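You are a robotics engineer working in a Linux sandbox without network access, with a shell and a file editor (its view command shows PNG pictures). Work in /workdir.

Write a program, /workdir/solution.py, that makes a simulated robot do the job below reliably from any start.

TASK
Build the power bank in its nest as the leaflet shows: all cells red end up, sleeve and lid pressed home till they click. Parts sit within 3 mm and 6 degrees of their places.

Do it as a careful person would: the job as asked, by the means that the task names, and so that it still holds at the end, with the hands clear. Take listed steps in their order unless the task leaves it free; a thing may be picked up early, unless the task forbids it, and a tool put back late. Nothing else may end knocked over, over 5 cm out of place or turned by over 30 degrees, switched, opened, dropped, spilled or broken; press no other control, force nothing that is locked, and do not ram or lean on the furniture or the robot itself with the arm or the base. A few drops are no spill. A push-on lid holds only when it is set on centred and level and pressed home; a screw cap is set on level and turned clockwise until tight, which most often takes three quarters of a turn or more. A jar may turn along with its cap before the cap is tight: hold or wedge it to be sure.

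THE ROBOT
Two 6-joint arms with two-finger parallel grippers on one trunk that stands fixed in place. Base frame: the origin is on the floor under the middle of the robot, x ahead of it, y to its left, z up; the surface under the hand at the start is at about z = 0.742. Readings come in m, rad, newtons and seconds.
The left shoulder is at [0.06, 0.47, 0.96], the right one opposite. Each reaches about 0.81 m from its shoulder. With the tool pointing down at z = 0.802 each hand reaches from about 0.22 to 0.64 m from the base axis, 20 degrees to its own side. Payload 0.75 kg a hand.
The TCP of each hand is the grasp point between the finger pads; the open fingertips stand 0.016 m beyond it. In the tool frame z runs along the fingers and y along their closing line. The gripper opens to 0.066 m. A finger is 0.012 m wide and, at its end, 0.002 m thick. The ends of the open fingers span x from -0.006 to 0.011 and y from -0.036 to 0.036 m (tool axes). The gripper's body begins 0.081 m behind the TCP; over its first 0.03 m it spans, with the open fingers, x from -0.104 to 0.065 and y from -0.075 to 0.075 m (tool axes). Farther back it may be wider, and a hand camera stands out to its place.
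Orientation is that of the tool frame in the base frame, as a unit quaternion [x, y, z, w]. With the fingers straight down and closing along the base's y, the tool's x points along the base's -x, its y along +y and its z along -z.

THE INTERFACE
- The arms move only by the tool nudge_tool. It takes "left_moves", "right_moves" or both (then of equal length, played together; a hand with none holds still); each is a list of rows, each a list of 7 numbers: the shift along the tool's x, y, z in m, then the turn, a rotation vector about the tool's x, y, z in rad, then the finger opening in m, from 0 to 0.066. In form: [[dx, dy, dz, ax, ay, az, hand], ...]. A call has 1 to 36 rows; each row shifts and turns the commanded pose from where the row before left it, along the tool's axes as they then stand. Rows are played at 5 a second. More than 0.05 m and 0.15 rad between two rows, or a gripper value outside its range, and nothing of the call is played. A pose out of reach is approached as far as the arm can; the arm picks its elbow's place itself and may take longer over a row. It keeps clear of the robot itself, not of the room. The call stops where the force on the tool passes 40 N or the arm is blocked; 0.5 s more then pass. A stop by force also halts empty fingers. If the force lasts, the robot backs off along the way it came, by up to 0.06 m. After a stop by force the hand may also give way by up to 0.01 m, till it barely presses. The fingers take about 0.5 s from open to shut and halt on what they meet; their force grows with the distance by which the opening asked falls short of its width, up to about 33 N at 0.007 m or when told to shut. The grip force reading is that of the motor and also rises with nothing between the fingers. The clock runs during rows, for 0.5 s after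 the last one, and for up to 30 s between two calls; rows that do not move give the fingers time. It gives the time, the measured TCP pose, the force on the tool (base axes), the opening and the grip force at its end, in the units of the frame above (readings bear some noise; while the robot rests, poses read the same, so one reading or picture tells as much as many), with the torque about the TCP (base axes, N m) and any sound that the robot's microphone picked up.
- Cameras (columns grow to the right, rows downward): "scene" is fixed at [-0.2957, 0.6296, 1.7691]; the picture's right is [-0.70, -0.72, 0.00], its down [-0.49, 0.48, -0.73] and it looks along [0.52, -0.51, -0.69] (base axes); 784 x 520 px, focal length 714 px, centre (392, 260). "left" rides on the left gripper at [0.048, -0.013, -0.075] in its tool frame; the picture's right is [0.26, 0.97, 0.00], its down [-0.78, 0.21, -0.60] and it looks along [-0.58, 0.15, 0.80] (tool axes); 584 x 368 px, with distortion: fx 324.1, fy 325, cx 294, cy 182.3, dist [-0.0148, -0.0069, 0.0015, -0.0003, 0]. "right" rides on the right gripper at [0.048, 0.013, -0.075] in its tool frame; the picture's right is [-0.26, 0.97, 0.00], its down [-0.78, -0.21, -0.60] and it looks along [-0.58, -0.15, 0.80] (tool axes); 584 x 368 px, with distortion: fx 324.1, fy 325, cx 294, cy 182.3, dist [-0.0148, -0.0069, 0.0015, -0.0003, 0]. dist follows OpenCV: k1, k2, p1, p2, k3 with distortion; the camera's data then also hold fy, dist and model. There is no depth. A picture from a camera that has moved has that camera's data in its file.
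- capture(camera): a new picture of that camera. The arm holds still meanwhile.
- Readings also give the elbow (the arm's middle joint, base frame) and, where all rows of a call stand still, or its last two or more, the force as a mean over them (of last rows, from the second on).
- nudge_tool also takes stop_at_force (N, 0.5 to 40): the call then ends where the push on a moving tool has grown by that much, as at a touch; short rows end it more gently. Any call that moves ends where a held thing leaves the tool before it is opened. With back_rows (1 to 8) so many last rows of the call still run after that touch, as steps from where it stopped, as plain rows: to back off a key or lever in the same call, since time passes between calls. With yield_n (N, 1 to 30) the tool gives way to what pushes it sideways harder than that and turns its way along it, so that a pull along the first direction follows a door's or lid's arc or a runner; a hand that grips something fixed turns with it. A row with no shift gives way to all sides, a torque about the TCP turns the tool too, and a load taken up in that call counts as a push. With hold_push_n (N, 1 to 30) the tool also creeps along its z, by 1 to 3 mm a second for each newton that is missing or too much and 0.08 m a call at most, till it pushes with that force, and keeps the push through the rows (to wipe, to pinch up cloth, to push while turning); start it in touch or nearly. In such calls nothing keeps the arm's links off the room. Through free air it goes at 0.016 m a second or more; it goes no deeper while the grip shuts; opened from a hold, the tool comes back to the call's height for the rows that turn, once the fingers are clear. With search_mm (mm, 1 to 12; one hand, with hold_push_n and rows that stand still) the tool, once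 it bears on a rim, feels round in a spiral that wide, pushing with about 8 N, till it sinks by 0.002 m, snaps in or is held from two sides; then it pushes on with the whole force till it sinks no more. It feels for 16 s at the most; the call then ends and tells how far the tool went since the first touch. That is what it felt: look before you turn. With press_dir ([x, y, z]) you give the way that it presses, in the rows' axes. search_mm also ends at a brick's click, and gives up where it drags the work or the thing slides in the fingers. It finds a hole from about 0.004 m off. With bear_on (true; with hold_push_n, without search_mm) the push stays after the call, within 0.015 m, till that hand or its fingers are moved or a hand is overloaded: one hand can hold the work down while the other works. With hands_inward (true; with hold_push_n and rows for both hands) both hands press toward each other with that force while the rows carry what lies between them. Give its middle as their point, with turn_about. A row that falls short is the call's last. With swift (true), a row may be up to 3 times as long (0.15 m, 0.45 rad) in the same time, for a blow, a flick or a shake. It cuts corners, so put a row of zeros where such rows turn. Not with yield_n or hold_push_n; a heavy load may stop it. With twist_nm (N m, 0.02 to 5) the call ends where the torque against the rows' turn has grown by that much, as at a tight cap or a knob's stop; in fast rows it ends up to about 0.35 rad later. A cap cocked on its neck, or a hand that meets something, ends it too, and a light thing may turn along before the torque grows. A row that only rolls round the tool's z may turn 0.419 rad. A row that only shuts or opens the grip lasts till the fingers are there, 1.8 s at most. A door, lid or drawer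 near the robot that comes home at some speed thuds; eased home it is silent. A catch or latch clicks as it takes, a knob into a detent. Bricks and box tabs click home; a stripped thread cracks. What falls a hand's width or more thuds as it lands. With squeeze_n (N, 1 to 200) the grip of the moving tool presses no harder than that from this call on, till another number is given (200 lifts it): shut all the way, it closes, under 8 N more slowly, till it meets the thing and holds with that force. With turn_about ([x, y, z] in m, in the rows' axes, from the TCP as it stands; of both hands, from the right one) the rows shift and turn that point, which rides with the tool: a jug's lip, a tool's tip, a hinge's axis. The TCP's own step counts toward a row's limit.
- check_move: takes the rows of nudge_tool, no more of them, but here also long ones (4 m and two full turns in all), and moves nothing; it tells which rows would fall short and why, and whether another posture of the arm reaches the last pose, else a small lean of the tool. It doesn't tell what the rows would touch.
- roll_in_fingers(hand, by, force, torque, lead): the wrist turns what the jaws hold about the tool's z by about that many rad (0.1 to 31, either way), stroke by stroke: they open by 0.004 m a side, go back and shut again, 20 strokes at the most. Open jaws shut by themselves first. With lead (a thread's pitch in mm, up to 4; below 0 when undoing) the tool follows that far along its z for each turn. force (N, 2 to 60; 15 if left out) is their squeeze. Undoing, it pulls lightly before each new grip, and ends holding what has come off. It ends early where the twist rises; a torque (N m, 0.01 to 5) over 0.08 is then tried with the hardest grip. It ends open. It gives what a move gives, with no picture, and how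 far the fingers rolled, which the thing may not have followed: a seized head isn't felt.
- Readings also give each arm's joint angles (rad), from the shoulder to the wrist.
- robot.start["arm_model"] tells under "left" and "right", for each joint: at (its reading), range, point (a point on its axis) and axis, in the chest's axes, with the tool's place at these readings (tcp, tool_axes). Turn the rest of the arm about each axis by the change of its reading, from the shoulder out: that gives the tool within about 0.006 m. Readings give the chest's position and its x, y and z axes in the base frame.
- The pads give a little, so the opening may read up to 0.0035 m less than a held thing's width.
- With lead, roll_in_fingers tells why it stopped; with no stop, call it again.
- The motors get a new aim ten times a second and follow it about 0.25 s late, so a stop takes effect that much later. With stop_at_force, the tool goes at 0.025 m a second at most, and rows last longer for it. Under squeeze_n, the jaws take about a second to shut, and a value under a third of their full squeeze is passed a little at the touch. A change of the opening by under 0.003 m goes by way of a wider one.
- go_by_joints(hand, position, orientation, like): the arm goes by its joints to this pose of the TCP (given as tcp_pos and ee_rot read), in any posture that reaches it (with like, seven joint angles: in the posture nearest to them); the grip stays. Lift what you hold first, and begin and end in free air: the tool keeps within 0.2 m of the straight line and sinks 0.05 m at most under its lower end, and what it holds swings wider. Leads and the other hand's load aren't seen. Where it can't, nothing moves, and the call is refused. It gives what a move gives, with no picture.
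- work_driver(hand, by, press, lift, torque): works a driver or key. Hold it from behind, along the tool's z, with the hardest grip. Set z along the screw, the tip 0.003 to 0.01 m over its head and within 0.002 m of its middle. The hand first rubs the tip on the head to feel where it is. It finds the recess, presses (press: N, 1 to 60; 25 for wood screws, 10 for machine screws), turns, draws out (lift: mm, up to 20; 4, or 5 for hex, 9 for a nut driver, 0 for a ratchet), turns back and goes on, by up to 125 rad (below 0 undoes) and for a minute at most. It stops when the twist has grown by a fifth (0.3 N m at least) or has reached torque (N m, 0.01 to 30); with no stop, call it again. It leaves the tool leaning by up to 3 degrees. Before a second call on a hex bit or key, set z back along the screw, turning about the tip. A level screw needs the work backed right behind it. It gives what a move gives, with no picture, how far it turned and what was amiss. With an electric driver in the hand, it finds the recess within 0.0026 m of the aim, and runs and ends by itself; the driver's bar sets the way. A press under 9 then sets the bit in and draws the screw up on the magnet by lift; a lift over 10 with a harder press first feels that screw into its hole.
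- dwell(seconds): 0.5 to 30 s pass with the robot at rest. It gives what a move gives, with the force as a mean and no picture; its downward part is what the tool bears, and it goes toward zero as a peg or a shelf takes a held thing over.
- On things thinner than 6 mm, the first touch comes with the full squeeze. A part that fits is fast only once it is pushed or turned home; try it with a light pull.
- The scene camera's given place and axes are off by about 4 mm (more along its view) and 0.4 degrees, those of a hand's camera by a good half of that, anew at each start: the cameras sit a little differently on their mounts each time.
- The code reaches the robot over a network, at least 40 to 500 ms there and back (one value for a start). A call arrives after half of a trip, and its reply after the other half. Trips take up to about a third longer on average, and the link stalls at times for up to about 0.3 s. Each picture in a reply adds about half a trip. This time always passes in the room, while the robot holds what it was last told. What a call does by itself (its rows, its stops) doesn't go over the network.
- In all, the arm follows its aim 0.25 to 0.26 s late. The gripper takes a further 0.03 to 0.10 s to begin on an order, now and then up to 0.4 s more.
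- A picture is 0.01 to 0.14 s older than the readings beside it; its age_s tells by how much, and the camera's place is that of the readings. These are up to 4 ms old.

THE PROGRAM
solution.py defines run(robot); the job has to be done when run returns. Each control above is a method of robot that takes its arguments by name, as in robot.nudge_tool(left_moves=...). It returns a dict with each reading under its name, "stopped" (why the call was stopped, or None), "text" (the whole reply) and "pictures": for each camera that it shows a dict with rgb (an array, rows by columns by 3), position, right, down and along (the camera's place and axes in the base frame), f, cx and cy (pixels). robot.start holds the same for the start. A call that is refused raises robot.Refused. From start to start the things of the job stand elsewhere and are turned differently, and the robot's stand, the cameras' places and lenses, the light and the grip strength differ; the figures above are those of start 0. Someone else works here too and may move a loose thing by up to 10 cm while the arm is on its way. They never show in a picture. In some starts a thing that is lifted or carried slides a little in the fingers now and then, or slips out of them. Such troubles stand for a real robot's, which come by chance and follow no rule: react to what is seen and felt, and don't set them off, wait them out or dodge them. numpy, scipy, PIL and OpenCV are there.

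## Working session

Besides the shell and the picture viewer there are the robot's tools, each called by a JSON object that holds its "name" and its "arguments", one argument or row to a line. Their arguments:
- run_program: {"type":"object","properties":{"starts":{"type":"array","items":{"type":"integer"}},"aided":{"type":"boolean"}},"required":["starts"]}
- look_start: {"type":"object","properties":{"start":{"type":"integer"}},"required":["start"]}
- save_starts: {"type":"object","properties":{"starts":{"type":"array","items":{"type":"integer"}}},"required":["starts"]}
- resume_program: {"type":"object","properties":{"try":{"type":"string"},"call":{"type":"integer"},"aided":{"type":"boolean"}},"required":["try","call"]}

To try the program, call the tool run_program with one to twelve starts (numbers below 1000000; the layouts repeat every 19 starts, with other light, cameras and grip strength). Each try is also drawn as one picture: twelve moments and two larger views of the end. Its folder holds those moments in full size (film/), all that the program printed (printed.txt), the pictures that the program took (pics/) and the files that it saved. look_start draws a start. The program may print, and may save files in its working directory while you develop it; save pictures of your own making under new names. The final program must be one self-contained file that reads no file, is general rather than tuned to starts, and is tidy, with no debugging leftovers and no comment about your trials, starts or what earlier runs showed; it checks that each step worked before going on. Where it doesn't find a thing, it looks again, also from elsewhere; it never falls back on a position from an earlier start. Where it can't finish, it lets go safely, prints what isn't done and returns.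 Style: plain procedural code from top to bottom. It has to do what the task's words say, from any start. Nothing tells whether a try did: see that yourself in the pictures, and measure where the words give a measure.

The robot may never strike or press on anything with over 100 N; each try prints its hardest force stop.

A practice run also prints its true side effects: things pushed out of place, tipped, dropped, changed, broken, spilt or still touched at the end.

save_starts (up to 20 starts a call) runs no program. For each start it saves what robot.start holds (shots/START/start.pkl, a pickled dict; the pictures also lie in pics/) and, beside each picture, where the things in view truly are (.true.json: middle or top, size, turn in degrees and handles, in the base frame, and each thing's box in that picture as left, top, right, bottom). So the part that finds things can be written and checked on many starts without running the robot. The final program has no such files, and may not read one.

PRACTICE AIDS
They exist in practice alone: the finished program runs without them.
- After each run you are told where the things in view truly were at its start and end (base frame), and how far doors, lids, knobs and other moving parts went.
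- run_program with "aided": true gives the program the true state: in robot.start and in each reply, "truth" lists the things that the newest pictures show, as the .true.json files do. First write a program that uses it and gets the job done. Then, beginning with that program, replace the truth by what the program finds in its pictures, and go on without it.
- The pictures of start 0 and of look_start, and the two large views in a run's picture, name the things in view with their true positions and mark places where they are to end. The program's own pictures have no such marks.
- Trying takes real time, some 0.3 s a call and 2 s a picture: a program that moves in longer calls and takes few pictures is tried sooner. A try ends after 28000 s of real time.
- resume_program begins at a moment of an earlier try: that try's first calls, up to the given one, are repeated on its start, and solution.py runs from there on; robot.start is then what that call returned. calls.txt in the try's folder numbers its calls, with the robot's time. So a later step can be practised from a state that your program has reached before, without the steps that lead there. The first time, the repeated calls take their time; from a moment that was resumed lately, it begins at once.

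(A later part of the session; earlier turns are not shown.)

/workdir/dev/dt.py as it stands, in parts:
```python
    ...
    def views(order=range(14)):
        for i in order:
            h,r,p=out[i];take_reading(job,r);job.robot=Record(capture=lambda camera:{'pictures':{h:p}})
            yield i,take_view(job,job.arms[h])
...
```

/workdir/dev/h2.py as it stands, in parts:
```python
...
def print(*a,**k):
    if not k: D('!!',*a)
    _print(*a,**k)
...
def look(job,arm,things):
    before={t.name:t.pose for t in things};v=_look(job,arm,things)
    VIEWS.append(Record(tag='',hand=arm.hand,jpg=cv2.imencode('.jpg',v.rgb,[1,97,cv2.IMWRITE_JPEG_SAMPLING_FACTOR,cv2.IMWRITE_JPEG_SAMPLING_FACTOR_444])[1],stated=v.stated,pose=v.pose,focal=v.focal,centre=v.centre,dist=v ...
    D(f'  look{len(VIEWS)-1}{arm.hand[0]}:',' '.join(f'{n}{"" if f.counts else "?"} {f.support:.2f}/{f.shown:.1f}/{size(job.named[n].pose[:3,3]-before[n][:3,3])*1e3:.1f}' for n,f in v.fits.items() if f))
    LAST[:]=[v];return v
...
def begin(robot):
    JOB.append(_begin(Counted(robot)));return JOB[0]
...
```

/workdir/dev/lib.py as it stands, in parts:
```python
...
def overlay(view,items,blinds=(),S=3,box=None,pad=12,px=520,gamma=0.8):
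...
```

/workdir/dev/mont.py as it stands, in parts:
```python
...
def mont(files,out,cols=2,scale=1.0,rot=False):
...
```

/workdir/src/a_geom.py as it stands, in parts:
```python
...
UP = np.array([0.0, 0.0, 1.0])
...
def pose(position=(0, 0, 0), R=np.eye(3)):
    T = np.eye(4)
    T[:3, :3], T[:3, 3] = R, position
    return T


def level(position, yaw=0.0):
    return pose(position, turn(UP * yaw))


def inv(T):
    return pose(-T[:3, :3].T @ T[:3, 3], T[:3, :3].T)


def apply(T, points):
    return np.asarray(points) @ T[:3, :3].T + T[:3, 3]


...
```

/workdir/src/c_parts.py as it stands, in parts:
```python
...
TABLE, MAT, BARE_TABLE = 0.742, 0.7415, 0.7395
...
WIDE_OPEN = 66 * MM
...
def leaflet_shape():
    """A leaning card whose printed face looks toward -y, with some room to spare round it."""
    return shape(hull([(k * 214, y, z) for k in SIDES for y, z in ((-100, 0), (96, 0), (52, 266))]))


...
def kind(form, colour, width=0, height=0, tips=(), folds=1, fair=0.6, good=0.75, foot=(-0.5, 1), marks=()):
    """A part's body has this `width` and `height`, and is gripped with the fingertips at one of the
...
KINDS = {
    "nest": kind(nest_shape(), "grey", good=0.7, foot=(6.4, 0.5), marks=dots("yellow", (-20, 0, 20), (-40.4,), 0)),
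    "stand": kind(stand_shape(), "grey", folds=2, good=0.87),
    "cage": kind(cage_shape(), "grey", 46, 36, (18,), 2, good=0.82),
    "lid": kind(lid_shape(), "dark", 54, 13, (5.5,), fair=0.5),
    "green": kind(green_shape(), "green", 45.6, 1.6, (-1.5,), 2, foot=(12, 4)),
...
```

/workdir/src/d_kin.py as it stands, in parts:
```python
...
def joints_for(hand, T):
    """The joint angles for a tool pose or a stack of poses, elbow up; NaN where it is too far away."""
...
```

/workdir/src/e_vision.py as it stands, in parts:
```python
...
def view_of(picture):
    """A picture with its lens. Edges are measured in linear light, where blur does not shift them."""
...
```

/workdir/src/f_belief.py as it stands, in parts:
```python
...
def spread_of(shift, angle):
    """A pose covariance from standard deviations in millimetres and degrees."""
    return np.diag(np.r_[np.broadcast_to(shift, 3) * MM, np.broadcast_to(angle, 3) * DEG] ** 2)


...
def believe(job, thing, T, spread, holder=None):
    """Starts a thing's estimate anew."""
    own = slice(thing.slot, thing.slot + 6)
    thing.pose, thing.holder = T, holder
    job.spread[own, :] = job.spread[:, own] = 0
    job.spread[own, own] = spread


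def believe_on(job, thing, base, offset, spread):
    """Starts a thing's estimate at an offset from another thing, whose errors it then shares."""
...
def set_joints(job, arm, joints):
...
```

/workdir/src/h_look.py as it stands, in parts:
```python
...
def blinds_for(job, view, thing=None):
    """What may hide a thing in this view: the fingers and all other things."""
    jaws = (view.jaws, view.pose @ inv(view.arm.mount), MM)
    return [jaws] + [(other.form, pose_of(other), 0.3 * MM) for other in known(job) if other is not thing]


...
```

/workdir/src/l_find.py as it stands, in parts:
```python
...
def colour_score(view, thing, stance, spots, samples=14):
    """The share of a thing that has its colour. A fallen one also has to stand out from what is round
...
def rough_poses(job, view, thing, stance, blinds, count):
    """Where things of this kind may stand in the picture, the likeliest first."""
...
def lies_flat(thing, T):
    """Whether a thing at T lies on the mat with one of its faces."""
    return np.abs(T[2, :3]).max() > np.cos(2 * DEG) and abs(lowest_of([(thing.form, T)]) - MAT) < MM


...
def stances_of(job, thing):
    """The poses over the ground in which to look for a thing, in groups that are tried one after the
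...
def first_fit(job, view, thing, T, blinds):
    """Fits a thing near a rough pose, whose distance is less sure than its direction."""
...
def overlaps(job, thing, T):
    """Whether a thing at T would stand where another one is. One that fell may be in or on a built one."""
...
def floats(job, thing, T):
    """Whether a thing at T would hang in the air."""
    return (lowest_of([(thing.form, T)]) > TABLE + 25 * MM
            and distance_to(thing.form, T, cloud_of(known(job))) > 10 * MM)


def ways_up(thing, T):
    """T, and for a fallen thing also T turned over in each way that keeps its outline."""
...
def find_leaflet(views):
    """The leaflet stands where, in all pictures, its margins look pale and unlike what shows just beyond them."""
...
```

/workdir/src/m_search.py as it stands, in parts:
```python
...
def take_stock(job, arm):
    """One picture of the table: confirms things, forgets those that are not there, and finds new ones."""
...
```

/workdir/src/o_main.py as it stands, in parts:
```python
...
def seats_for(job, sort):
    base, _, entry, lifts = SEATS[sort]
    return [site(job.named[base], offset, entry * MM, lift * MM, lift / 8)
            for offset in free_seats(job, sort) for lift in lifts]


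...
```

```bash
cd /workdir; cat dev/lib.py | head -70; cat runs/089_start171/pics/695_right.json; echo; grep -n "def view_of" -A14 src/e_vision.py; grep -n "def locate" -A62 src/e_vision.py; grep -n "def believe" -A14 src/f_belief.py; grep -n "def resting" -A8 src/*.py;  grep -n "def sleeve_shape" -A16 src/c_parts.py; grep -n "def on_its_side" -A10 src/*.py; grep -n "def width_of" -A6 src/*.py; nproc
```

```text
import glob,pickle,json,time,sys,os
for _f in sorted(glob.glob('/workdir/src/*.py')): exec(compile(open(_f).read(),_f,'exec'))
sys.path.insert(0,'/workdir/dev')
from mont import mont
np.set_printoptions(precision=2,suppress=True,linewidth=200)
SC=np.repeat([MM,DEG],3)
def overlay(view,items,blinds=(),S=3,box=None,pad=12,px=520,gamma=0.8):
    im=cv2.resize((255*(view.rgb[:,:,::-1]/255)**gamma).astype('u1'),None,fx=S,fy=S,interpolation=cv2.INTER_CUBIC);U=[]
    for form,T in items:
        rows,_=visible_edges(view,form,T,[(f,t,0) for f,t in items if t is not T]+list(blinds));u=project(view,apply(T,rows[:,:3]))
        for p in u: cv2.circle(im,tuple(np.round(((p+.5)*S-.5)*8).astype(int)),9,(255,0,255),-1,cv2.LINE_AA,3)
        U.append(u)
    if box=='all': return cv2.resize(im,None,fx=px/im.shape[1],fy=px/im.shape[1],interpolation=cv2.INTER_AREA)[::-1,::-1].copy()
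    U=np.vstack(U)
    if box is None: c=(U.min(0)+U.max(0))/2;r=np.ptp(U,axis=0).max()/2+pad
    else: c,r=np.array(box[:2]),box[2]
    A=np.array([[-1,0,(c[0]+r)*S],[0,-1,(c[1]+r)*S]])*(px/(2*r*S))
    return cv2.warpAffine(im,A,(px,px),flags=cv2.INTER_AREA)
def bundle(build,par,free,views,Ts,iters=6,R=2.0):
    par=dict(par)
    for it in range(iters):
        form=build(par);forms=[build({**par,k:par[k]+1e-2}) for k in free]
        N=len(free)+6*len(views);H=np.eye(N)*1e-2;b=np.zeros(N);rs=[]
        for i,(v,T) in enumerate(zip(views,Ts)):
            eye=v.pose[:3,3];E=edges_seen_from(form,apply(inv(T),eye));P=apply(T,E[:,:3])
            ok=~hidden(form,T,eye,P)&unhidden(v,P,getattr(v,'blinds',()))
            u,n,mo=outline(v,E[ok],T)
            off,w=nearest_edges(v,u,n,E[ok,9],R);w=w*E[ok,10]/(1+(off/(R/3))**2)**2
            J=np.zeros((ok.sum(),N))
            for j,f in enumerate(forms):
                E2=edges_seen_from(f,apply(inv(T),eye))
                if len(E2)==len(E): J[:,j]=((project(v,apply(T,E2[ok,:3]))-u)*n).sum(1)/1e-2
            J[:,len(free)+6*i:][:,:6]=np.einsum('ni,nij->nj',n,mo)
            H+=J.T@(J*w[:,None]);b+=J.T@(w*off);rs.append(np.sqrt((w*off**2).sum()/w.sum()))
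        x=np.linalg.solve(H,b)
        for j,k in enumerate(free): par[k]+=x[j]
        Ts=[moved(T,x[len(free)+6*i:][:6]) for i,T in enumerate(Ts)]
    sd=np.sqrt(np.diag(np.linalg.inv(H)))*0.3
    print(', '.join(f'{k}={par[k]:.2f}'+(f'({sd[j]:.2f})' if sd[j]>.08 else '') for j,k in enumerate(free)),'rms',np.round(np.mean(rs),2))
    return par,Ts
{"position": [0.3336, -0.3426, 1.0035], "right": [0.3212, 0.9463, 0.0354], "down": [0.7118, -0.2659, 0.6501], "along": [0.6247, -0.1836, -0.759], "f": 324.1, "cx": 294.0, "cy": 182.3, "fy": 325.0, "dist": [-0.0148, -0.0069, 0.0015, -0.0003, 0], "model": "radial", "age_s": 0.095}
9:def view_of(picture):
10-    """A picture with its lens. Edges are measured in linear light, where blur does not shift them."""
11-    light = (((np.arange(256) + 0.5) / 256) ** GAMMA).astype("f4")[picture["rgb"]]
12-    axes = np.array([picture["right"], picture["down"], picture["along"]]).T
13-    grey = picture["rgb"].astype("f4").mean(axis=2)
14-    grain = np.median(np.abs(cv2.Laplacian(cv2.GaussianBlur(grey, (0, 0), 0.6), cv2.CV_32F)))
15-    return Record(rgb=picture["rgb"], light=cv2.GaussianBlur(light, (0, 0), 0.6), faint=0.8 + 0.5 * grain,
16-                  stated=pose(picture["position"], Rotation.from_matrix(axes).as_matrix()),
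17-                  focal=np.array([picture["f"], picture.get("fy", picture["f"])]),
18-                  centre=np.array([picture["cx"], picture["cy"]]) - 0.5,
19-                  dist=np.array(picture.get("dist", np.zeros(5)), float), evidence={}, colours={})
20-
21-
22-def project(view, points):
23-    p = (points - view.pose[:3, 3]) @ view.pose[:3, :3]
185:def locate(view, form, T, spread, blinds, tries=3):
186-    """The best fit of a shape that is expected at T with the covariance `spread`, or None."""
187-    rows, _ = visible_edges(view, form, T, blinds)
188-    if len(rows) < 12:
189-        return None
190-    _, normal, motion = outline(view, rows, T)
191-    J = np.einsum("ni,nij->nj", normal, motion)
192-    starts = [T]
193-    if np.einsum("ni,ij,nj->", J, spread, J) / len(J) > 1.2 ** 2:
194-        starts += [start for _, start in likely_poses(view, rows, T, spread, tries)]
195-    fits = [refine(view, form, start, T, spread, blinds) for start in starts]
196-    return max(filter(None, fits), key=lambda fit: fit.support - 0.004 * fit.surprise ** 2, default=None)
73:def believe(job, thing, T, spread, holder=None):
74-    """Starts a thing's estimate anew."""
75-    own = slice(thing.slot, thing.slot + 6)
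76-    thing.pose, thing.holder = T, holder
77-    job.spread[own, :] = job.spread[:, own] = 0
78-    job.spread[own, own] = spread
79-
80-
81:def believe_on(job, thing, base, offset, spread):
82-    """Starts a thing's estimate at an offset from another thing, whose errors it then shares."""
83-    believe(job, thing, base.pose @ offset, spread)
84-    own, other = slice(thing.slot, thing.slot + 6), slice(base.slot, base.slot + 6)
85-    X = carried_to(base.pose[:3, 3], thing.pose[:3, 3])
86-    job.spread[own, :] += X @ job.spread[other, :]
87-    job.spread[:, own] += job.spread[:, other] @ X.T
88-
89-
90-def doubt(job, thing, spread):
91-    """Allows for a thing having been shifted a little."""
92-    job.spread[thing.slot:thing.slot + 6, thing.slot:thing.slot + 6] += spread
93-
94-
95-def set_joints(job, arm, joints):
src/b_shape.py:128:def resting(form, R):
src/b_shape.py-129-    """The pose in which a shape that is turned by R rests on the ground, its middle over the origin."""
src/b_shape.py-130-    return pose(-np.r_[(R @ form["middle"])[:2], (form["corners"] @ R[2]).min()], R)
src/b_shape.py-131-
src/b_shape.py-132-
src/b_shape.py-133-def hidden(form, T, eye, points, grow=-0.08 * MM):
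src/b_shape.py-134-    """Which points the shape at T hides from the eye."""
src/b_shape.py-135-    planes, first = form["planes"], form["first"]
src/b_shape.py-136-    normals = planes[:, :3] @ T[:3, :3].T
95:def sleeve_shape():
96-    return shape(rim(0, 0, 76, 53.9, 4.2, 79.4, BRIGHTER) + rim(0, 0, 72.75, 50.7, 2.7, 79.4, DARKER)
97-                 + rim(0, 0, 76, 53.9, 4.2, 0, EITHER, 0.7) + flanks(0, 0, 76, 53.9, 4.2, 0, 79.4)
98-                 + rim(0, 0, 72.75, 50.7, 2.7, 0) + walls(76, 54, 1.6, 0, 79.4, 3))
99-
100-
101-def lid_shape():
102-    def holes(z, inside):
103-        return (ring(*SWITCH, 14.5, z, inside) + rim(19, 12, 15.25, 7.8, 0, z, inside)
104-                + rim(-19, 12, 15.25, 7.8, 0, z, inside))
105-
106-    pieces = (block(0, 0, 76, 54, 4.3, 11.4, 13) + holes(13, DARKER) + walls(76, 54, 3.2, 4, 11.4, 3)
107-              + walls(72.3, 50.2, 1.4, 0, 4, 1))
108-    pieces += underside(holes(11.3, EITHER) + rim(0, 0, 76, 54, 4.3, 4, EITHER, 0.5)
109-                        + rim(0, 0, 72.3, 50.2, 2.2, 0, EITHER, 0.3) + rim(0, 0, 69.4, 47.5, 0, 0, DARKER)
110-                        + rim(0, 0, 69.4, 47.5, 0, 11.3, BRIGHTER, 0.3))
111-    for k in range(4):
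src/i_room.py:16:def on_its_side(thing):
src/i_room.py-17-    """Whether the jaws close along a thing's z instead of its y, because it has come to stand on a long side."""
src/i_room.py-18-    return thing.folds < ROUND and abs(thing.pose[1, 2] if thing.holder else thing.pose[2, 1]) > 0.7
src/i_room.py-19-
src/i_room.py-20-
src/i_room.py-21-def width_of(thing):
src/i_room.py-22-    return thing.height if on_its_side(thing) else thing.width
src/i_room.py-23-
src/i_room.py-24-
src/i_room.py-25-def bodies_at(job, arm, tool, opening):
src/i_room.py-26-    """The shapes that move with the tool, each with its pose."""
src/i_room.py:21:def width_of(thing):
src/i_room.py-22-    return thing.height if on_its_side(thing) else thing.width
src/i_room.py-23-
src/i_room.py-24-
src/i_room.py-25-def bodies_at(job, arm, tool, opening):
src/i_room.py-26-    """The shapes that move with the tool, each with its pose."""
src/i_room.py-27-    load = load_of(job, arm)
2
```

```bash
cd /workdir; cat > dev/off.py <<'E'
import sys
sys.path.insert(0,'/workdir/dev')
from lib import *
class Fake:
    def __init__(s,start): s.start=start
    def capture(s,camera): return {'pictures':{camera:s.pic}}
def pics(run):
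    return sorted(glob.glob(f'/workdir/runs/{run}/pics/*_[lr]*.png'),key=lambda f:int(os.path.basename(f).split('_')[0]))
def idx(f): return int(os.path.basename(f).split('_')[0])
def feed(job,f):
    p=json.load(open(f[:-3]+'json'));p['rgb']=cv2.imread(f)[:,:,::-1].copy();job.robot.pic=p
    arm=job.arms['left' if 'left' in f else 'right'];v=view_of(p)
    set_joints(job,arm,joints_for(arm.hand,v.stated@inv(arm.stated_mount)));arm.gap=WIDE_OPEN
    return arm
def stack(job):
    for name in ['cap','green','cage']+[f'cell {k+1}' for k in range(6)]+['blue','red','button']:
        t=job.named[name];pl=seats_for(job,t.kind)[0];believe_on(job,t,pl.base,pl.offset,spread_of(.3,.3));t.built,t.seat=True,pl;t.sightings=[UP,np.array([1.,0,0])];t.ends_seen=1;t.misses=0
def setup(run,start):
    job=begin(Fake(pickle.load(open(f'/workdir/shots/{start}/start.pkl','rb'))));views=[]
    for f in [f for f in pics(run) if idx(f)>2][:12]:
        views.append(take_stock(job,feed(job,f)))
    leaflet,T=job.named['leaflet'],find_leaflet(views)
    for a in job.arms.values(): a.fence=T[0,3]+.075
    believe_on(job,leaflet,job.named['nest'],inv(job.named['nest'].pose)@T,spread_of(0,0))
    for t in job.things:
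        if t.width and t.kind!='lid': t.pose=None
    stack(job);job.named['sleeve'].fallen=True
    if job.named['lid'].pose is None: believe(job,job.named['lid'],level((.25,.06,MAT),0),spread_of(5,30))
    return job
if __name__=='__main__':
    s=int(sys.argv[1]);job=setup(f'089_start{s}',s);job.robot.pic=None
    print([(t.name,t.pose is not None) for t in job.things],job.named['nest'].pose)
    for t in job.things: t.form=t.cloud=None
    job.reply=None;job.robot=None;pickle.dump(job,open(f'/workdir/dev/off{s}.pkl','wb'))
def load(s):
    job=pickle.load(open(f'/workdir/dev/off{s}.pkl','rb'));job.robot=Fake(None)
    for t in job.things: vars(t).update(vars(KINDS.get(t.kind) or kind(leaflet_shape(),'pale')))
    return job
E
cat > dev/off2.py <<'E'
import sys
sys.path.insert(0,'/workdir/dev')
from off import *
import lib
s=int(sys.argv[1]);job=load(s);sl=job.named['sleeve'];ims=[]
for f in pics(f'089_start{s}'):
    if idx(f) not in eval(sys.argv[2]): continue
    arm=feed(job,f);v=look(job,arm,[job.named['nest']]);bl=blinds_for(job,v);t0=time.time()
    rough=[(sc+.1*lies_flat(sl,T),T) for st in stances_of(job,sl)[0] for sc,T in rough_poses(job,v,sl,st,bl,4) if sc>.3 and not (floats(job,sl,T) or overlaps(job,sl,T))]
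    rough=sorted(rough,key=lambda o:-o[0])[:14]
    fits=[(first_fit(job,v,sl,P,bl),sc,P) for sc,T in rough for P in ways_up(sl,T)]
    fits=sorted([x for x in fits if x[0]],key=lambda x:-x[0].evidence)
    print(idx(f),'%.1fs'%(time.time()-t0),len(rough))
    for ft,sc,P in fits[:2]: print('    rough %.2f sup %.2f shown %.2f ev %.0f col %.2f'%(sc,ft.support,ft.shown,ft.evidence,colour_score(v,sl,ft.pose,np.zeros((1,3)),60)[0]),apply(ft.pose,sl.form['middle'])*1e3,ft.pose[2,:3])
    im=overlay(v,[(sl.form,fits[0][0].pose)],px=400) if fits else cv2.resize(v.rgb[:,100:468,::-1],(400,400));cv2.putText(im,str(idx(f)),(3,14),0,.5,(0,255,255));ims.append(im)
mont(ims,f'/workdir/v/o{s}.png',4)
E
(python dev/off.py 171 && python dev/off2.py 171 "[695,704,747,753,807,810,813,816]") > v/o1.txt 2>&1 &
(python dev/off.py 172 && python dev/off2.py 172 "[744,765,778,791,809,833,869,875]") > v/o2.txt 2>&1; wait; cat v/o1.txt v/o2.txt; sed -n 1,126p src/b_shape.py; sed -n 95,183p src/e_vision.py
```

```text
Traceback (most recent call last):
  File "/workdir/dev/off.py", line 31, in <module>
    s=int(sys.argv[1]);job=setup(f'089_start{s}',s);job.robot.pic=None
                           ~~~~~^^^^^^^^^^^^^^^^^^^
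  File "/workdir/dev/off.py", line 19, in setup
    job=begin(Fake(pickle.load(open(f'/workdir/shots/{start}/start.pkl','rb'))));views=[]
  File "/workdir/src/o_main.py", line 31, in begin
    view = take_view(job, arm)
  File "/workdir/src/h_look.py", line 20, in take_view
    view = view_of(job.robot.capture(camera=arm.hand)["pictures"][arm.hand])
                   ~~~~~~~~~~~~~~~~~^^^^^^^^^^^^^^^^^
  File "/workdir/dev/off.py", line 6, in capture
    def capture(s,camera): return {'pictures':{camera:s.pic}}
                                                      ^^^^^
AttributeError: 'Fake' object has no attribute 'pic'
Traceback (most recent call last):
  File "/workdir/dev/off.py", line 31, in <module>
    s=int(sys.argv[1]);job=setup(f'089_start{s}',s);job.robot.pic=None
                           ~~~~~^^^^^^^^^^^^^^^^^^^
  File "/workdir/dev/off.py", line 19, in setup
    job=begin(Fake(pickle.load(open(f'/workdir/shots/{start}/start.pkl','rb'))));views=[]
  File "/workdir/src/o_main.py", line 31, in begin
    view = take_view(job, arm)
  File "/workdir/src/h_look.py", line 20, in take_view
    view = view_of(job.robot.capture(camera=arm.hand)["pictures"][arm.hand])
                   ~~~~~~~~~~~~~~~~~^^^^^^^^^^^^^^^^^
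  File "/workdir/dev/off.py", line 6, in capture
    def capture(s,camera): return {'pictures':{camera:s.pic}}
                                                      ^^^^^
AttributeError: 'Fake' object has no attribute 'pic'
# ----------------------------------------------------------------------------
# Shapes. A shape is a list of pieces, given in millimetres: edges that show in
# a picture, and convex solids that hide what lies behind them. The origin is
# the middle of the underside, and x runs along the long side.
# ----------------------------------------------------------------------------

BRIGHTER, DARKER, EITHER = 1, -1, 0
CORNERS = ((1, 1), (-1, 1), (-1, -1), (1, -1))


def rim(x, y, length, width, radius, z, inside=EITHER, weight=1.0):
    """The level outline of a rounded rectangle; `inside` tells how it looks against the outside."""
    hx, hy = length / 2 - radius, width / 2 - radius
    points, normals = [], []
    for k, (sx, sy) in enumerate(CORNERS):
        corner = np.array([x + sx * hx, y + sy * hy])
        if radius > 1.4:
            n = int(radius * 0.6 + 1.5)
            for a in (k + (np.arange(n) + 0.5) / n) * np.pi / 2:
                normals.append(np.array([np.cos(a), np.sin(a)]))
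                points.append(corner + radius * normals[-1])
        side = np.array([x, y]) + np.array(CORNERS[(k + 1) % 4]) * (hx, hy) - corner
        normal = np.array([-np.sin(k * np.pi / 2), np.cos(k * np.pi / 2)])
        n = int(size(side) / 2.3 + 0.3)
        for s in (np.arange(n) + 0.8) / (n + 0.6):
            normals.append(normal)
            points.append(corner + radius * normal + s * side)
    P, N = np.array(points), np.array(normals)
    one = np.ones(len(P))
    return [("edges", np.c_[P * MM, z * MM * one, -N[:, 1], N[:, 0], 0 * one, -N, 0 * one,
                            inside * one, weight * one])]


def ring(x, y, diameter, z, inside=EITHER, weight=1.0):
    return rim(x, y, diameter, diameter, diameter / 2, z, inside, weight)


def hull(corners):
    """The convex solid spanned by some corners: its planes, and the corners themselves."""
    corners = np.array(corners) * MM
    planes = np.unique(ConvexHull(corners).equations.round(6), axis=0)
    return [("solid", (planes * (1, 1, 1, -1), corners))]


def solid(x, y, length, width, radius, z0, z1):
    """An upright prism over a rounded rectangle."""
    n = 0 if radius <= 0 else 4 if 2 * radius >= width else 1
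    corners = [(x + sx * (length / 2 - radius) + radius * np.cos(a),
                y + sy * (width / 2 - radius) + radius * np.sin(a), z)
               for k, (sx, sy) in enumerate(CORNERS) for z in (z0, z1)
               for a in (k + np.linspace(0, 1, n + 1)) * np.pi / 2]
    return hull(np.unique(np.round(corners, 6), axis=0))


def line(start, end, inward, inside=EITHER, weight=1.0):
    start, end = np.array(start, float), np.array(end, float)
    n = int(size(end - start) / 2.3 + 1)
    rows = np.tile(np.r_[start, unit(end - start), unit(inward), inside, weight], (n, 1))
    rows[:, :3] = (start + np.outer((np.arange(n) + 0.8) / (n + 0.6), end - start)) * MM
    return [("edges", rows)]


def walls(length, width, thickness, z0, z1, radius=0.0):
    """Four walls, by their outer size."""
    pieces = []
    for s in (1, -1):
        pieces += solid(s * (length - thickness) / 2, 0, thickness, width - radius, 0, z0, z1)
        pieces += solid(0, s * (width - thickness) / 2, length - radius, thickness, 0, z0, z1)
    return pieces


def flanks(x, y, length, width, radius, z0, z1, inside=EITHER, weight=1.0):
    """The two upright outlines of a prism, which depend on where it is seen from."""
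    return [("flanks", np.r_[np.array([x, y, length, width, radius, z0, z1]) * MM, inside, weight])]


def underside(pieces):
    """Edges that count only where the shape is seen from below."""
    return [("under", rows) for _, rows in pieces]


def cloud_on(form):
    """Points that cover the faces of a shape's solids."""
    pitch, points = max(4 * MM, form["radius"] / 30), [form["corners"]]
    for corners in form["solids"]:
        for a, b, c in corners[ConvexHull(corners).simplices]:
            n = int(max(size(b - a), size(c - a), size(c - b)) / pitch) + 1
            i, j = np.triu_indices(n + 1)
            points.append(a + np.outer(i / n, b - a) + np.outer(1 - j / n, c - a))
    points = np.vstack(points)
    return points[np.unique(np.floor(points / pitch), axis=0, return_index=True)[1]]


def shape(pieces):
    """Gathers pieces into arrays. An edge row is: point, tangent, inward, inside, weight."""
    of = {kind: [data for k, data in pieces if k == kind] for kind in ("edges", "under", "solid", "flanks")}
    solids = [corners for _, corners in of["solid"]]
    corners = np.vstack(solids)
    middle = (corners.min(axis=0) + corners.max(axis=0)) / 2
    return {"edges": np.vstack(of["edges"] or [np.zeros((0, 11))]), "under": of["under"], "flanks": of["flanks"],
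            "planes": np.vstack([planes for planes, _ in of["solid"]]),
            "first": np.cumsum([0] + [len(planes) for planes, _ in of["solid"][:-1]]),
            "solids": solids, "corners": corners, "low": corners.min(axis=0), "high": corners.max(axis=0),
            "middle": middle, "radius": np.linalg.norm(corners - middle, axis=1).max()}


def edges_seen_from(form, eye):
    """A shape's edge rows together with its flanks as they stand for an eye in the shape's frame."""
    rows = [form["edges"]] + (form["under"] if eye[2] < 20 * MM else [])
    for x, y, length, width, radius, z0, z1, inside, weight in form["flanks"]:
        centres = (x, y) + np.array(CORNERS) * (length / 2 - radius, width / 2 - radius) - eye[:2]
        away = np.linalg.norm(centres, axis=1)
        ahead = np.arctan2(y - eye[1], x - eye[0])
        n = int((z1 - z0) / (2.3 * MM) + 0.3)
        if size((x, y) - eye[:2]) < 0.55 * np.hypot(length, width) or n == 0:
            continue
        for side in (1, -1):
            bearing = wrap(np.arctan2(centres[:, 1], centres[:, 0]) - ahead)
            bearing += side * np.arcsin(np.minimum(radius / away, 1))
            k = np.argmax(side * bearing)
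            normal = side * np.array([-np.sin(ahead + bearing[k]), np.cos(ahead + bearing[k])])
            row = np.r_[eye[:2] + centres[k] + radius * normal, 0, UP, -normal, 0, inside, weight]
            rows.append(np.tile(row, (n, 1)))
            rows[-1][:, 2] = z0 + (z1 - z0) * (np.arange(n) + 0.8) / (n + 0.6)
    return np.vstack(rows)

    strength = np.sqrt((slope * slope).mean(axis=2))
    middle = strength[:, 1:-1]
    peak = (middle >= strength[:, :-2]) & (middle > strength[:, 2:]) & (middle > view.faint)
    peak &= inside[:, None] * slope[:, 1:-1].mean(axis=2) > -0.3 * middle
    score = peak * middle / (middle + 8) * np.exp(-0.5 * (s[2:-2] / (0.6 * reach)) ** 2)
    i, k = np.arange(len(pixels)), score.argmax(axis=1)
    before, at, after = strength[i, k], strength[i, k + 1], strength[i, k + 2]
    offset = s[k + 2] + np.clip(0.25 * (before - after) / np.minimum(before - 2 * at + after, -1e-6), -0.5, 0.5)
    return offset, (score[i, k] > 0) * (at / (at + 3 * view.faint)) ** 2


def evidence_maps(view, slack):
    """Per bearing, how surely an edge that brightens that way lies within `slack` pixels of each pixel."""
    if not view.evidence:
        smooth = cv2.GaussianBlur(view.rgb.astype("f4"), (0, 0), 0.8)
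        gx, gy = (cv2.Sobel(smooth, cv2.CV_32F, *d, scale=1 / 8) for d in ((1, 0), (0, 1)))
        xx, yy, xy = (cv2.transform(g, np.full((1, 3), 1 / 3)) for g in (gx * gx, gy * gy, gx * gy))
        strength, angle = np.sqrt(xx + yy), 0.5 * np.arctan2(2 * xy, xx - yy)
        c, s = np.cos(angle), np.sin(angle)
        here = np.indices(angle.shape, dtype="f4")
        beside = [cv2.remap(strength, here[1] + k * c, here[0] + k * s, cv2.INTER_LINEAR) for k in (1, -1)]
        ridge = (strength >= np.maximum(*beside)) * strength ** 2 / (strength ** 2 + (2.5 * view.faint) ** 2)
        brightens = (gx.mean(axis=2) * c + gy.mean(axis=2) * s) / (strength + 1e-6)
        maps = []
        for a in np.arange(BEARINGS) * 2 * np.pi / BEARINGS:
            agree = c * float(np.cos(a)) + s * float(np.sin(a))
            maps.append(ridge * np.clip(8 * np.abs(agree) - 6.7, 0, 1) * (agree * brightens > -0.3))
        view.evidence[0] = (np.array(maps) * 255).astype("u1")
    if slack not in view.evidence:
        disc = cv2.getStructuringElement(cv2.MORPH_ELLIPSE, (2 * slack + 1, 2 * slack + 1))
        maps = np.array([cv2.GaussianBlur(cv2.dilate(m, disc), (0, 0), 0.6 * slack) for m in view.evidence[0]])
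        maps[:, (0, -1)] = maps[:, :, (0, -1)] = 0
        view.evidence[slack] = np.r_[maps, np.maximum(maps, np.roll(maps, BEARINGS // 2, axis=0))]
    return view.evidence[slack]


def likely_poses(view, rows, T, spread, count):
    """Scores a grid of poses within the covariance `spread` of T; gives the best as (score, pose)."""
    rows = some_of(rows, 90)
    pixels, normal, motion = outline(view, rows, T)
    root = np.linalg.cholesky(spread + 1e-12 * np.eye(6))
    across = np.einsum("ni,nij->nj", normal, motion) @ root
    _, sway, ways = np.linalg.svd(across / np.sqrt(len(rows)), full_matrices=False)
    pitch = 1.2
    while np.prod(2 * np.round(2.6 * sway / pitch) + 1) > 12000:
        pitch *= 1.15
    axes = [np.arange(-n, n + 1) * pitch / max(s, 1e-9) for s, n in zip(sway, np.round(2.6 * sway / pitch))]
    grid = np.stack(np.meshgrid(*axes), axis=-1).reshape(-1, len(axes))
    grid = grid[(grid * grid).sum(axis=1) < 3.3 ** 2]
    steps = grid @ ways @ root.T
    maps = evidence_maps(view, int(min(round(pitch), 5)))
    bearing = np.arctan2(normal[:, 1], normal[:, 0]) + np.pi * (rows[:, 9] == DARKER)
    layer = np.round(bearing * BEARINGS / (2 * np.pi)).astype(int) % BEARINGS + BEARINGS * (rows[:, 9] == EITHER)
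    evidence = pick(maps, pixels + np.tensordot(steps, motion, (1, 2)), layer)
    score = evidence @ rows[:, 10] / (255 * rows[:, 10].sum()) - 0.004 * (grid * grid).sum(axis=1)
    best = []
    while len(best) < count and score.max() > 0:
        k = score.argmax()
        best.append((score[k], moved(T, steps[k])))
        score[np.linalg.norm((grid - grid[k]) * sway, axis=1) < 2.1 * pitch] = 0
    return best


def refine(view, form, start, T, spread, blinds, reaches=(3.5, 2.5, 2.0, 1.5)):
    """Fits a shape from `start`, held near T by the covariance `spread`; None if too little of it shows.

    The answer gives the pose, the share of the visible edges that the picture bears out (support), how
    many more it bears out than not (evidence), and its knowledge of the pose as a matrix and a gradient."""
    hold, fitted = np.linalg.inv(spread + 1e-12 * np.eye(6)), start
    for i, reach in enumerate(reaches):
        if i % 2 == 0:
            rows, shown = visible_edges(view, form, fitted, blinds)
        if len(rows) < 12:
            return None
        pixels, normal, motion = outline(view, rows, fitted)
        offset, distinct = nearest_edges(view, pixels, normal, rows[:, 9], reach)
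        J, step = np.einsum("ni,nij->nj", normal, motion), np.zeros(6)
        for scale in (reach, reach / 2, reach / 3):
            weight = distinct * rows[:, 10] / (1 + ((offset - J @ step) / scale) ** 2) ** 2
            weight /= 0.25 ** 2 + 0.04 ** 2 * weight.sum()
            knowledge = J.T @ (J * weight[:, None])
            step = np.linalg.solve(knowledge + hold, J.T @ (weight * offset) + hold @ step_between(fitted, T))
        fitted, miss = moved(fitted, step), offset - J @ step
    borne = np.minimum(distinct / 0.2, 1) / (1 + (miss / 0.7) ** 4)
    away = step_between(T, fitted)
    return Record(pose=fitted, support=borne @ rows[:, 10] / rows[:, 10].sum(), shown=shown,
                  evidence=(2 * borne - 1) @ rows[:, 10], knowledge=knowledge,
                  gradient=J.T @ (weight * miss), surprise=np.sqrt(away @ hold @ away))
```

View /workdir/v/o171.png

```text
The path /workdir/v/o171.png does not exist. Please provide a valid path.
```

View /workdir/v/o172.png

```text
The path /workdir/v/o172.png does not exist. Please provide a valid path.
```

```bash
cd /workdir; sed -i "s/return {'pictures':{camera:s.pic}}/return {'pictures':{camera:s.pic}} if hasattr(s,'pic') else s.start/" dev/off.py
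export OMP_NUM_THREADS=1 OPENBLAS_NUM_THREADS=1
(python dev/off.py 171 && python dev/off2.py 171 "[695,704,747,753,807,810,813,816]") > v/o1.txt 2>&1 &
(python dev/off.py 172 && python dev/off2.py 172 "[744,765,778,791,809,833,869,875]") > v/o2.txt 2>&1; wait; cat v/o1.txt v/o2.txt
```

```text
[('nest', True), ('stand', False), ('cage', True), ('lid', True), ('green', True), ('blue', True), ('red', True), ('sleeve', False), ('cap', True), ('cell 1', True), ('cell 2', True), ('cell 3', True), ('cell 4', True), ('cell 5', True), ('cell 6', True), ('button', True), ('leaflet', True)] [[-0.    1.   -0.    0.4 ]
 [-1.   -0.    0.   -0.  ]
 [ 0.    0.    1.    0.75]
 [ 0.    0.    0.    1.  ]]
695 4.1s 14
    rough 0.45 sup 0.48 shown 1.00 ev -11 col 0.00 [ 413.29 -441.32  781.23] [-1.    0.    0.01]
    rough 0.45 sup 0.45 shown 1.00 ev -27 col 0.00 [ 413.06 -439.82  782.27] [-1. -0. -0.]
704 5.2s 14
    rough 0.62 sup 0.90 shown 1.00 ev 234 col 0.00 [ 410.39 -442.47  767.54] [ 0.02 -0.58  0.81]
    rough 0.62 sup 0.73 shown 1.00 ev 127 col 0.00 [ 413.44 -433.27  793.15] [ 0.01  0.54 -0.84]
747 4.3s 14
    rough 0.49 sup 0.60 shown 0.94 ev 48 col 0.00 [ 411.27 -461.07  775.05] [-1.    0.03 -0.06]
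    rough 0.57 sup 0.58 shown 0.93 ev 41 col 0.00 [ 411.25 -458.63  775.53] [-1.    0.04 -0.05]
753 3.8s 14
    rough 0.49 sup 0.53 shown 1.00 ev 14 col 0.79 [ 410.4  -439.94  789.69] [-0.39  0.19 -0.9 ]
    rough 0.45 sup 0.52 shown 1.00 ev 9 col 0.95 [ 411.01 -439.83  791.67] [-0.43  0.17 -0.88]
807 4.2s 14
    rough 0.42 sup 0.48 shown 1.00 ev -6 col 0.00 [ 419.81 -445.39  800.44] [-0.79 -0.06  0.6 ]
    rough 0.39 sup 0.44 shown 0.96 ev -28 col 0.00 [ 399.19 -438.26  806.33] [-0.96  0.22  0.18]
810 4.6s 14
    rough 0.53 sup 0.46 shown 1.00 ev -16 col 0.95 [ 410.57 -446.96  772.47] [-0.01  1.    0.  ]
    rough 0.47 sup 0.46 shown 1.00 ev -17 col 0.62 [ 410.61 -446.92  772.51] [ 0.01 -1.    0.  ]
813 5.1s 14
    rough 0.57 sup 0.58 shown 0.99 ev 38 col 0.37 [ 410.18 -435.83  788.14] [ 0.06 -0.35 -0.93]
    rough 0.57 sup 0.49 shown 0.99 ev -4 col 0.90 [ 410.64 -436.51  787.18] [0.04 0.36 0.93]
816 4.7s 14
    rough 0.67 sup 0.83 shown 0.95 ev 161 col 0.00 [ 415.14 -434.28  797.71] [-0.02 -0.7  -0.71]
    rough 0.67 sup 0.86 shown 0.86 ev 66 col 0.00 [ 414.96 -434.24  797.8 ] [ 0.02  0.7  -0.71]
[('nest', True), ('stand', True), ('cage', True), ('lid', True), ('green', True), ('blue', True), ('red', True), ('sleeve', False), ('cap', True), ('cell 1', True), ('cell 2', True), ('cell 3', True), ('cell 4', True), ('cell 5', True), ('cell 6', True), ('button', True), ('leaflet', True)] [[ 0.    1.    0.    0.4 ]
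 [-1.    0.    0.   -0.1 ]
 [ 0.   -0.    1.    0.75]
 [ 0.    0.    0.    1.  ]]
744 4.3s 14
    rough 0.50 sup 0.64 shown 0.79 ev 54 col 0.40 [ 462.55 -306.59  782.83] [-0.63  0.03 -0.78]
    rough 0.52 sup 0.55 shown 0.72 ev 19 col 0.00 [ 441.71 -301.49  763.12] [ 0.01  1.   -0.04]
765 4.1s 14
    rough 0.56 sup 0.88 shown 0.89 ev 173 col 0.00 [ 433.54 -312.57  775.42] [-1.   -0.02 -0.1 ]
    rough 0.50 sup 0.88 shown 0.89 ev 173 col 0.00 [ 433.52 -312.54  775.09] [-1.   -0.01 -0.1 ]
778 4.8s 14
    rough 0.55 sup 0.91 shown 0.98 ev 208 col 0.00 [ 440.07 -285.06  770.07] [ 0.03 -0.85 -0.52]
    rough 0.48 sup 0.90 shown 0.83 ev 169 col 0.00 [ 436.   -275.32  771.88] [-0.26  0.93 -0.25]
791 5.4s 14
    rough 0.60 sup 0.52 shown 1.00 ev 7 col 0.95 [ 444.63 -302.66  794.68] [-0.66 -0.24 -0.71]
    rough 0.49 sup 0.49 shown 1.00 ev -4 col 0.77 [ 421.04 -250.94  801.04] [ 0.03 -0.38 -0.92]
809 4.1s 14
    rough 0.42 sup 0.93 shown 0.92 ev 210 col 0.00 [ 401.57 -294.97  801.88] [-0.98  0.01 -0.22]
    rough 0.42 sup 0.92 shown 0.89 ev 177 col 0.00 [ 400.21 -291.98  808.28] [-0.97 -0.06  0.22]
833 4.5s 14
    rough 0.43 sup 0.63 shown 0.67 ev 41 col 0.00 [ 461.26 -339.14  786.72] [-0.16  0.98 -0.14]
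    rough 0.43 sup 0.62 shown 0.54 ev 33 col 0.00 [ 476.05 -348.11  765.71] [-0.07 -0.99  0.13]
869 4.9s 14
    rough 0.54 sup 0.92 shown 0.96 ev 204 col 0.00 [ 451.6  -295.73  776.31] [ 0.01 -0.84  0.54]
    rough 0.54 sup 0.91 shown 0.90 ev 189 col 0.00 [ 460.23 -297.17  771.27] [-0.06  0.84 -0.54]
875 4.6s 14
    rough 0.52 sup 0.57 shown 0.76 ev 28 col 0.00 [ 447.61 -346.13  779.23] [-1.   -0.   -0.02]
    rough 0.43 sup 0.56 shown 0.71 ev 22 col 0.00 [ 441.05 -345.9   765.8 ] [ 0.01  1.   -0.04]
```

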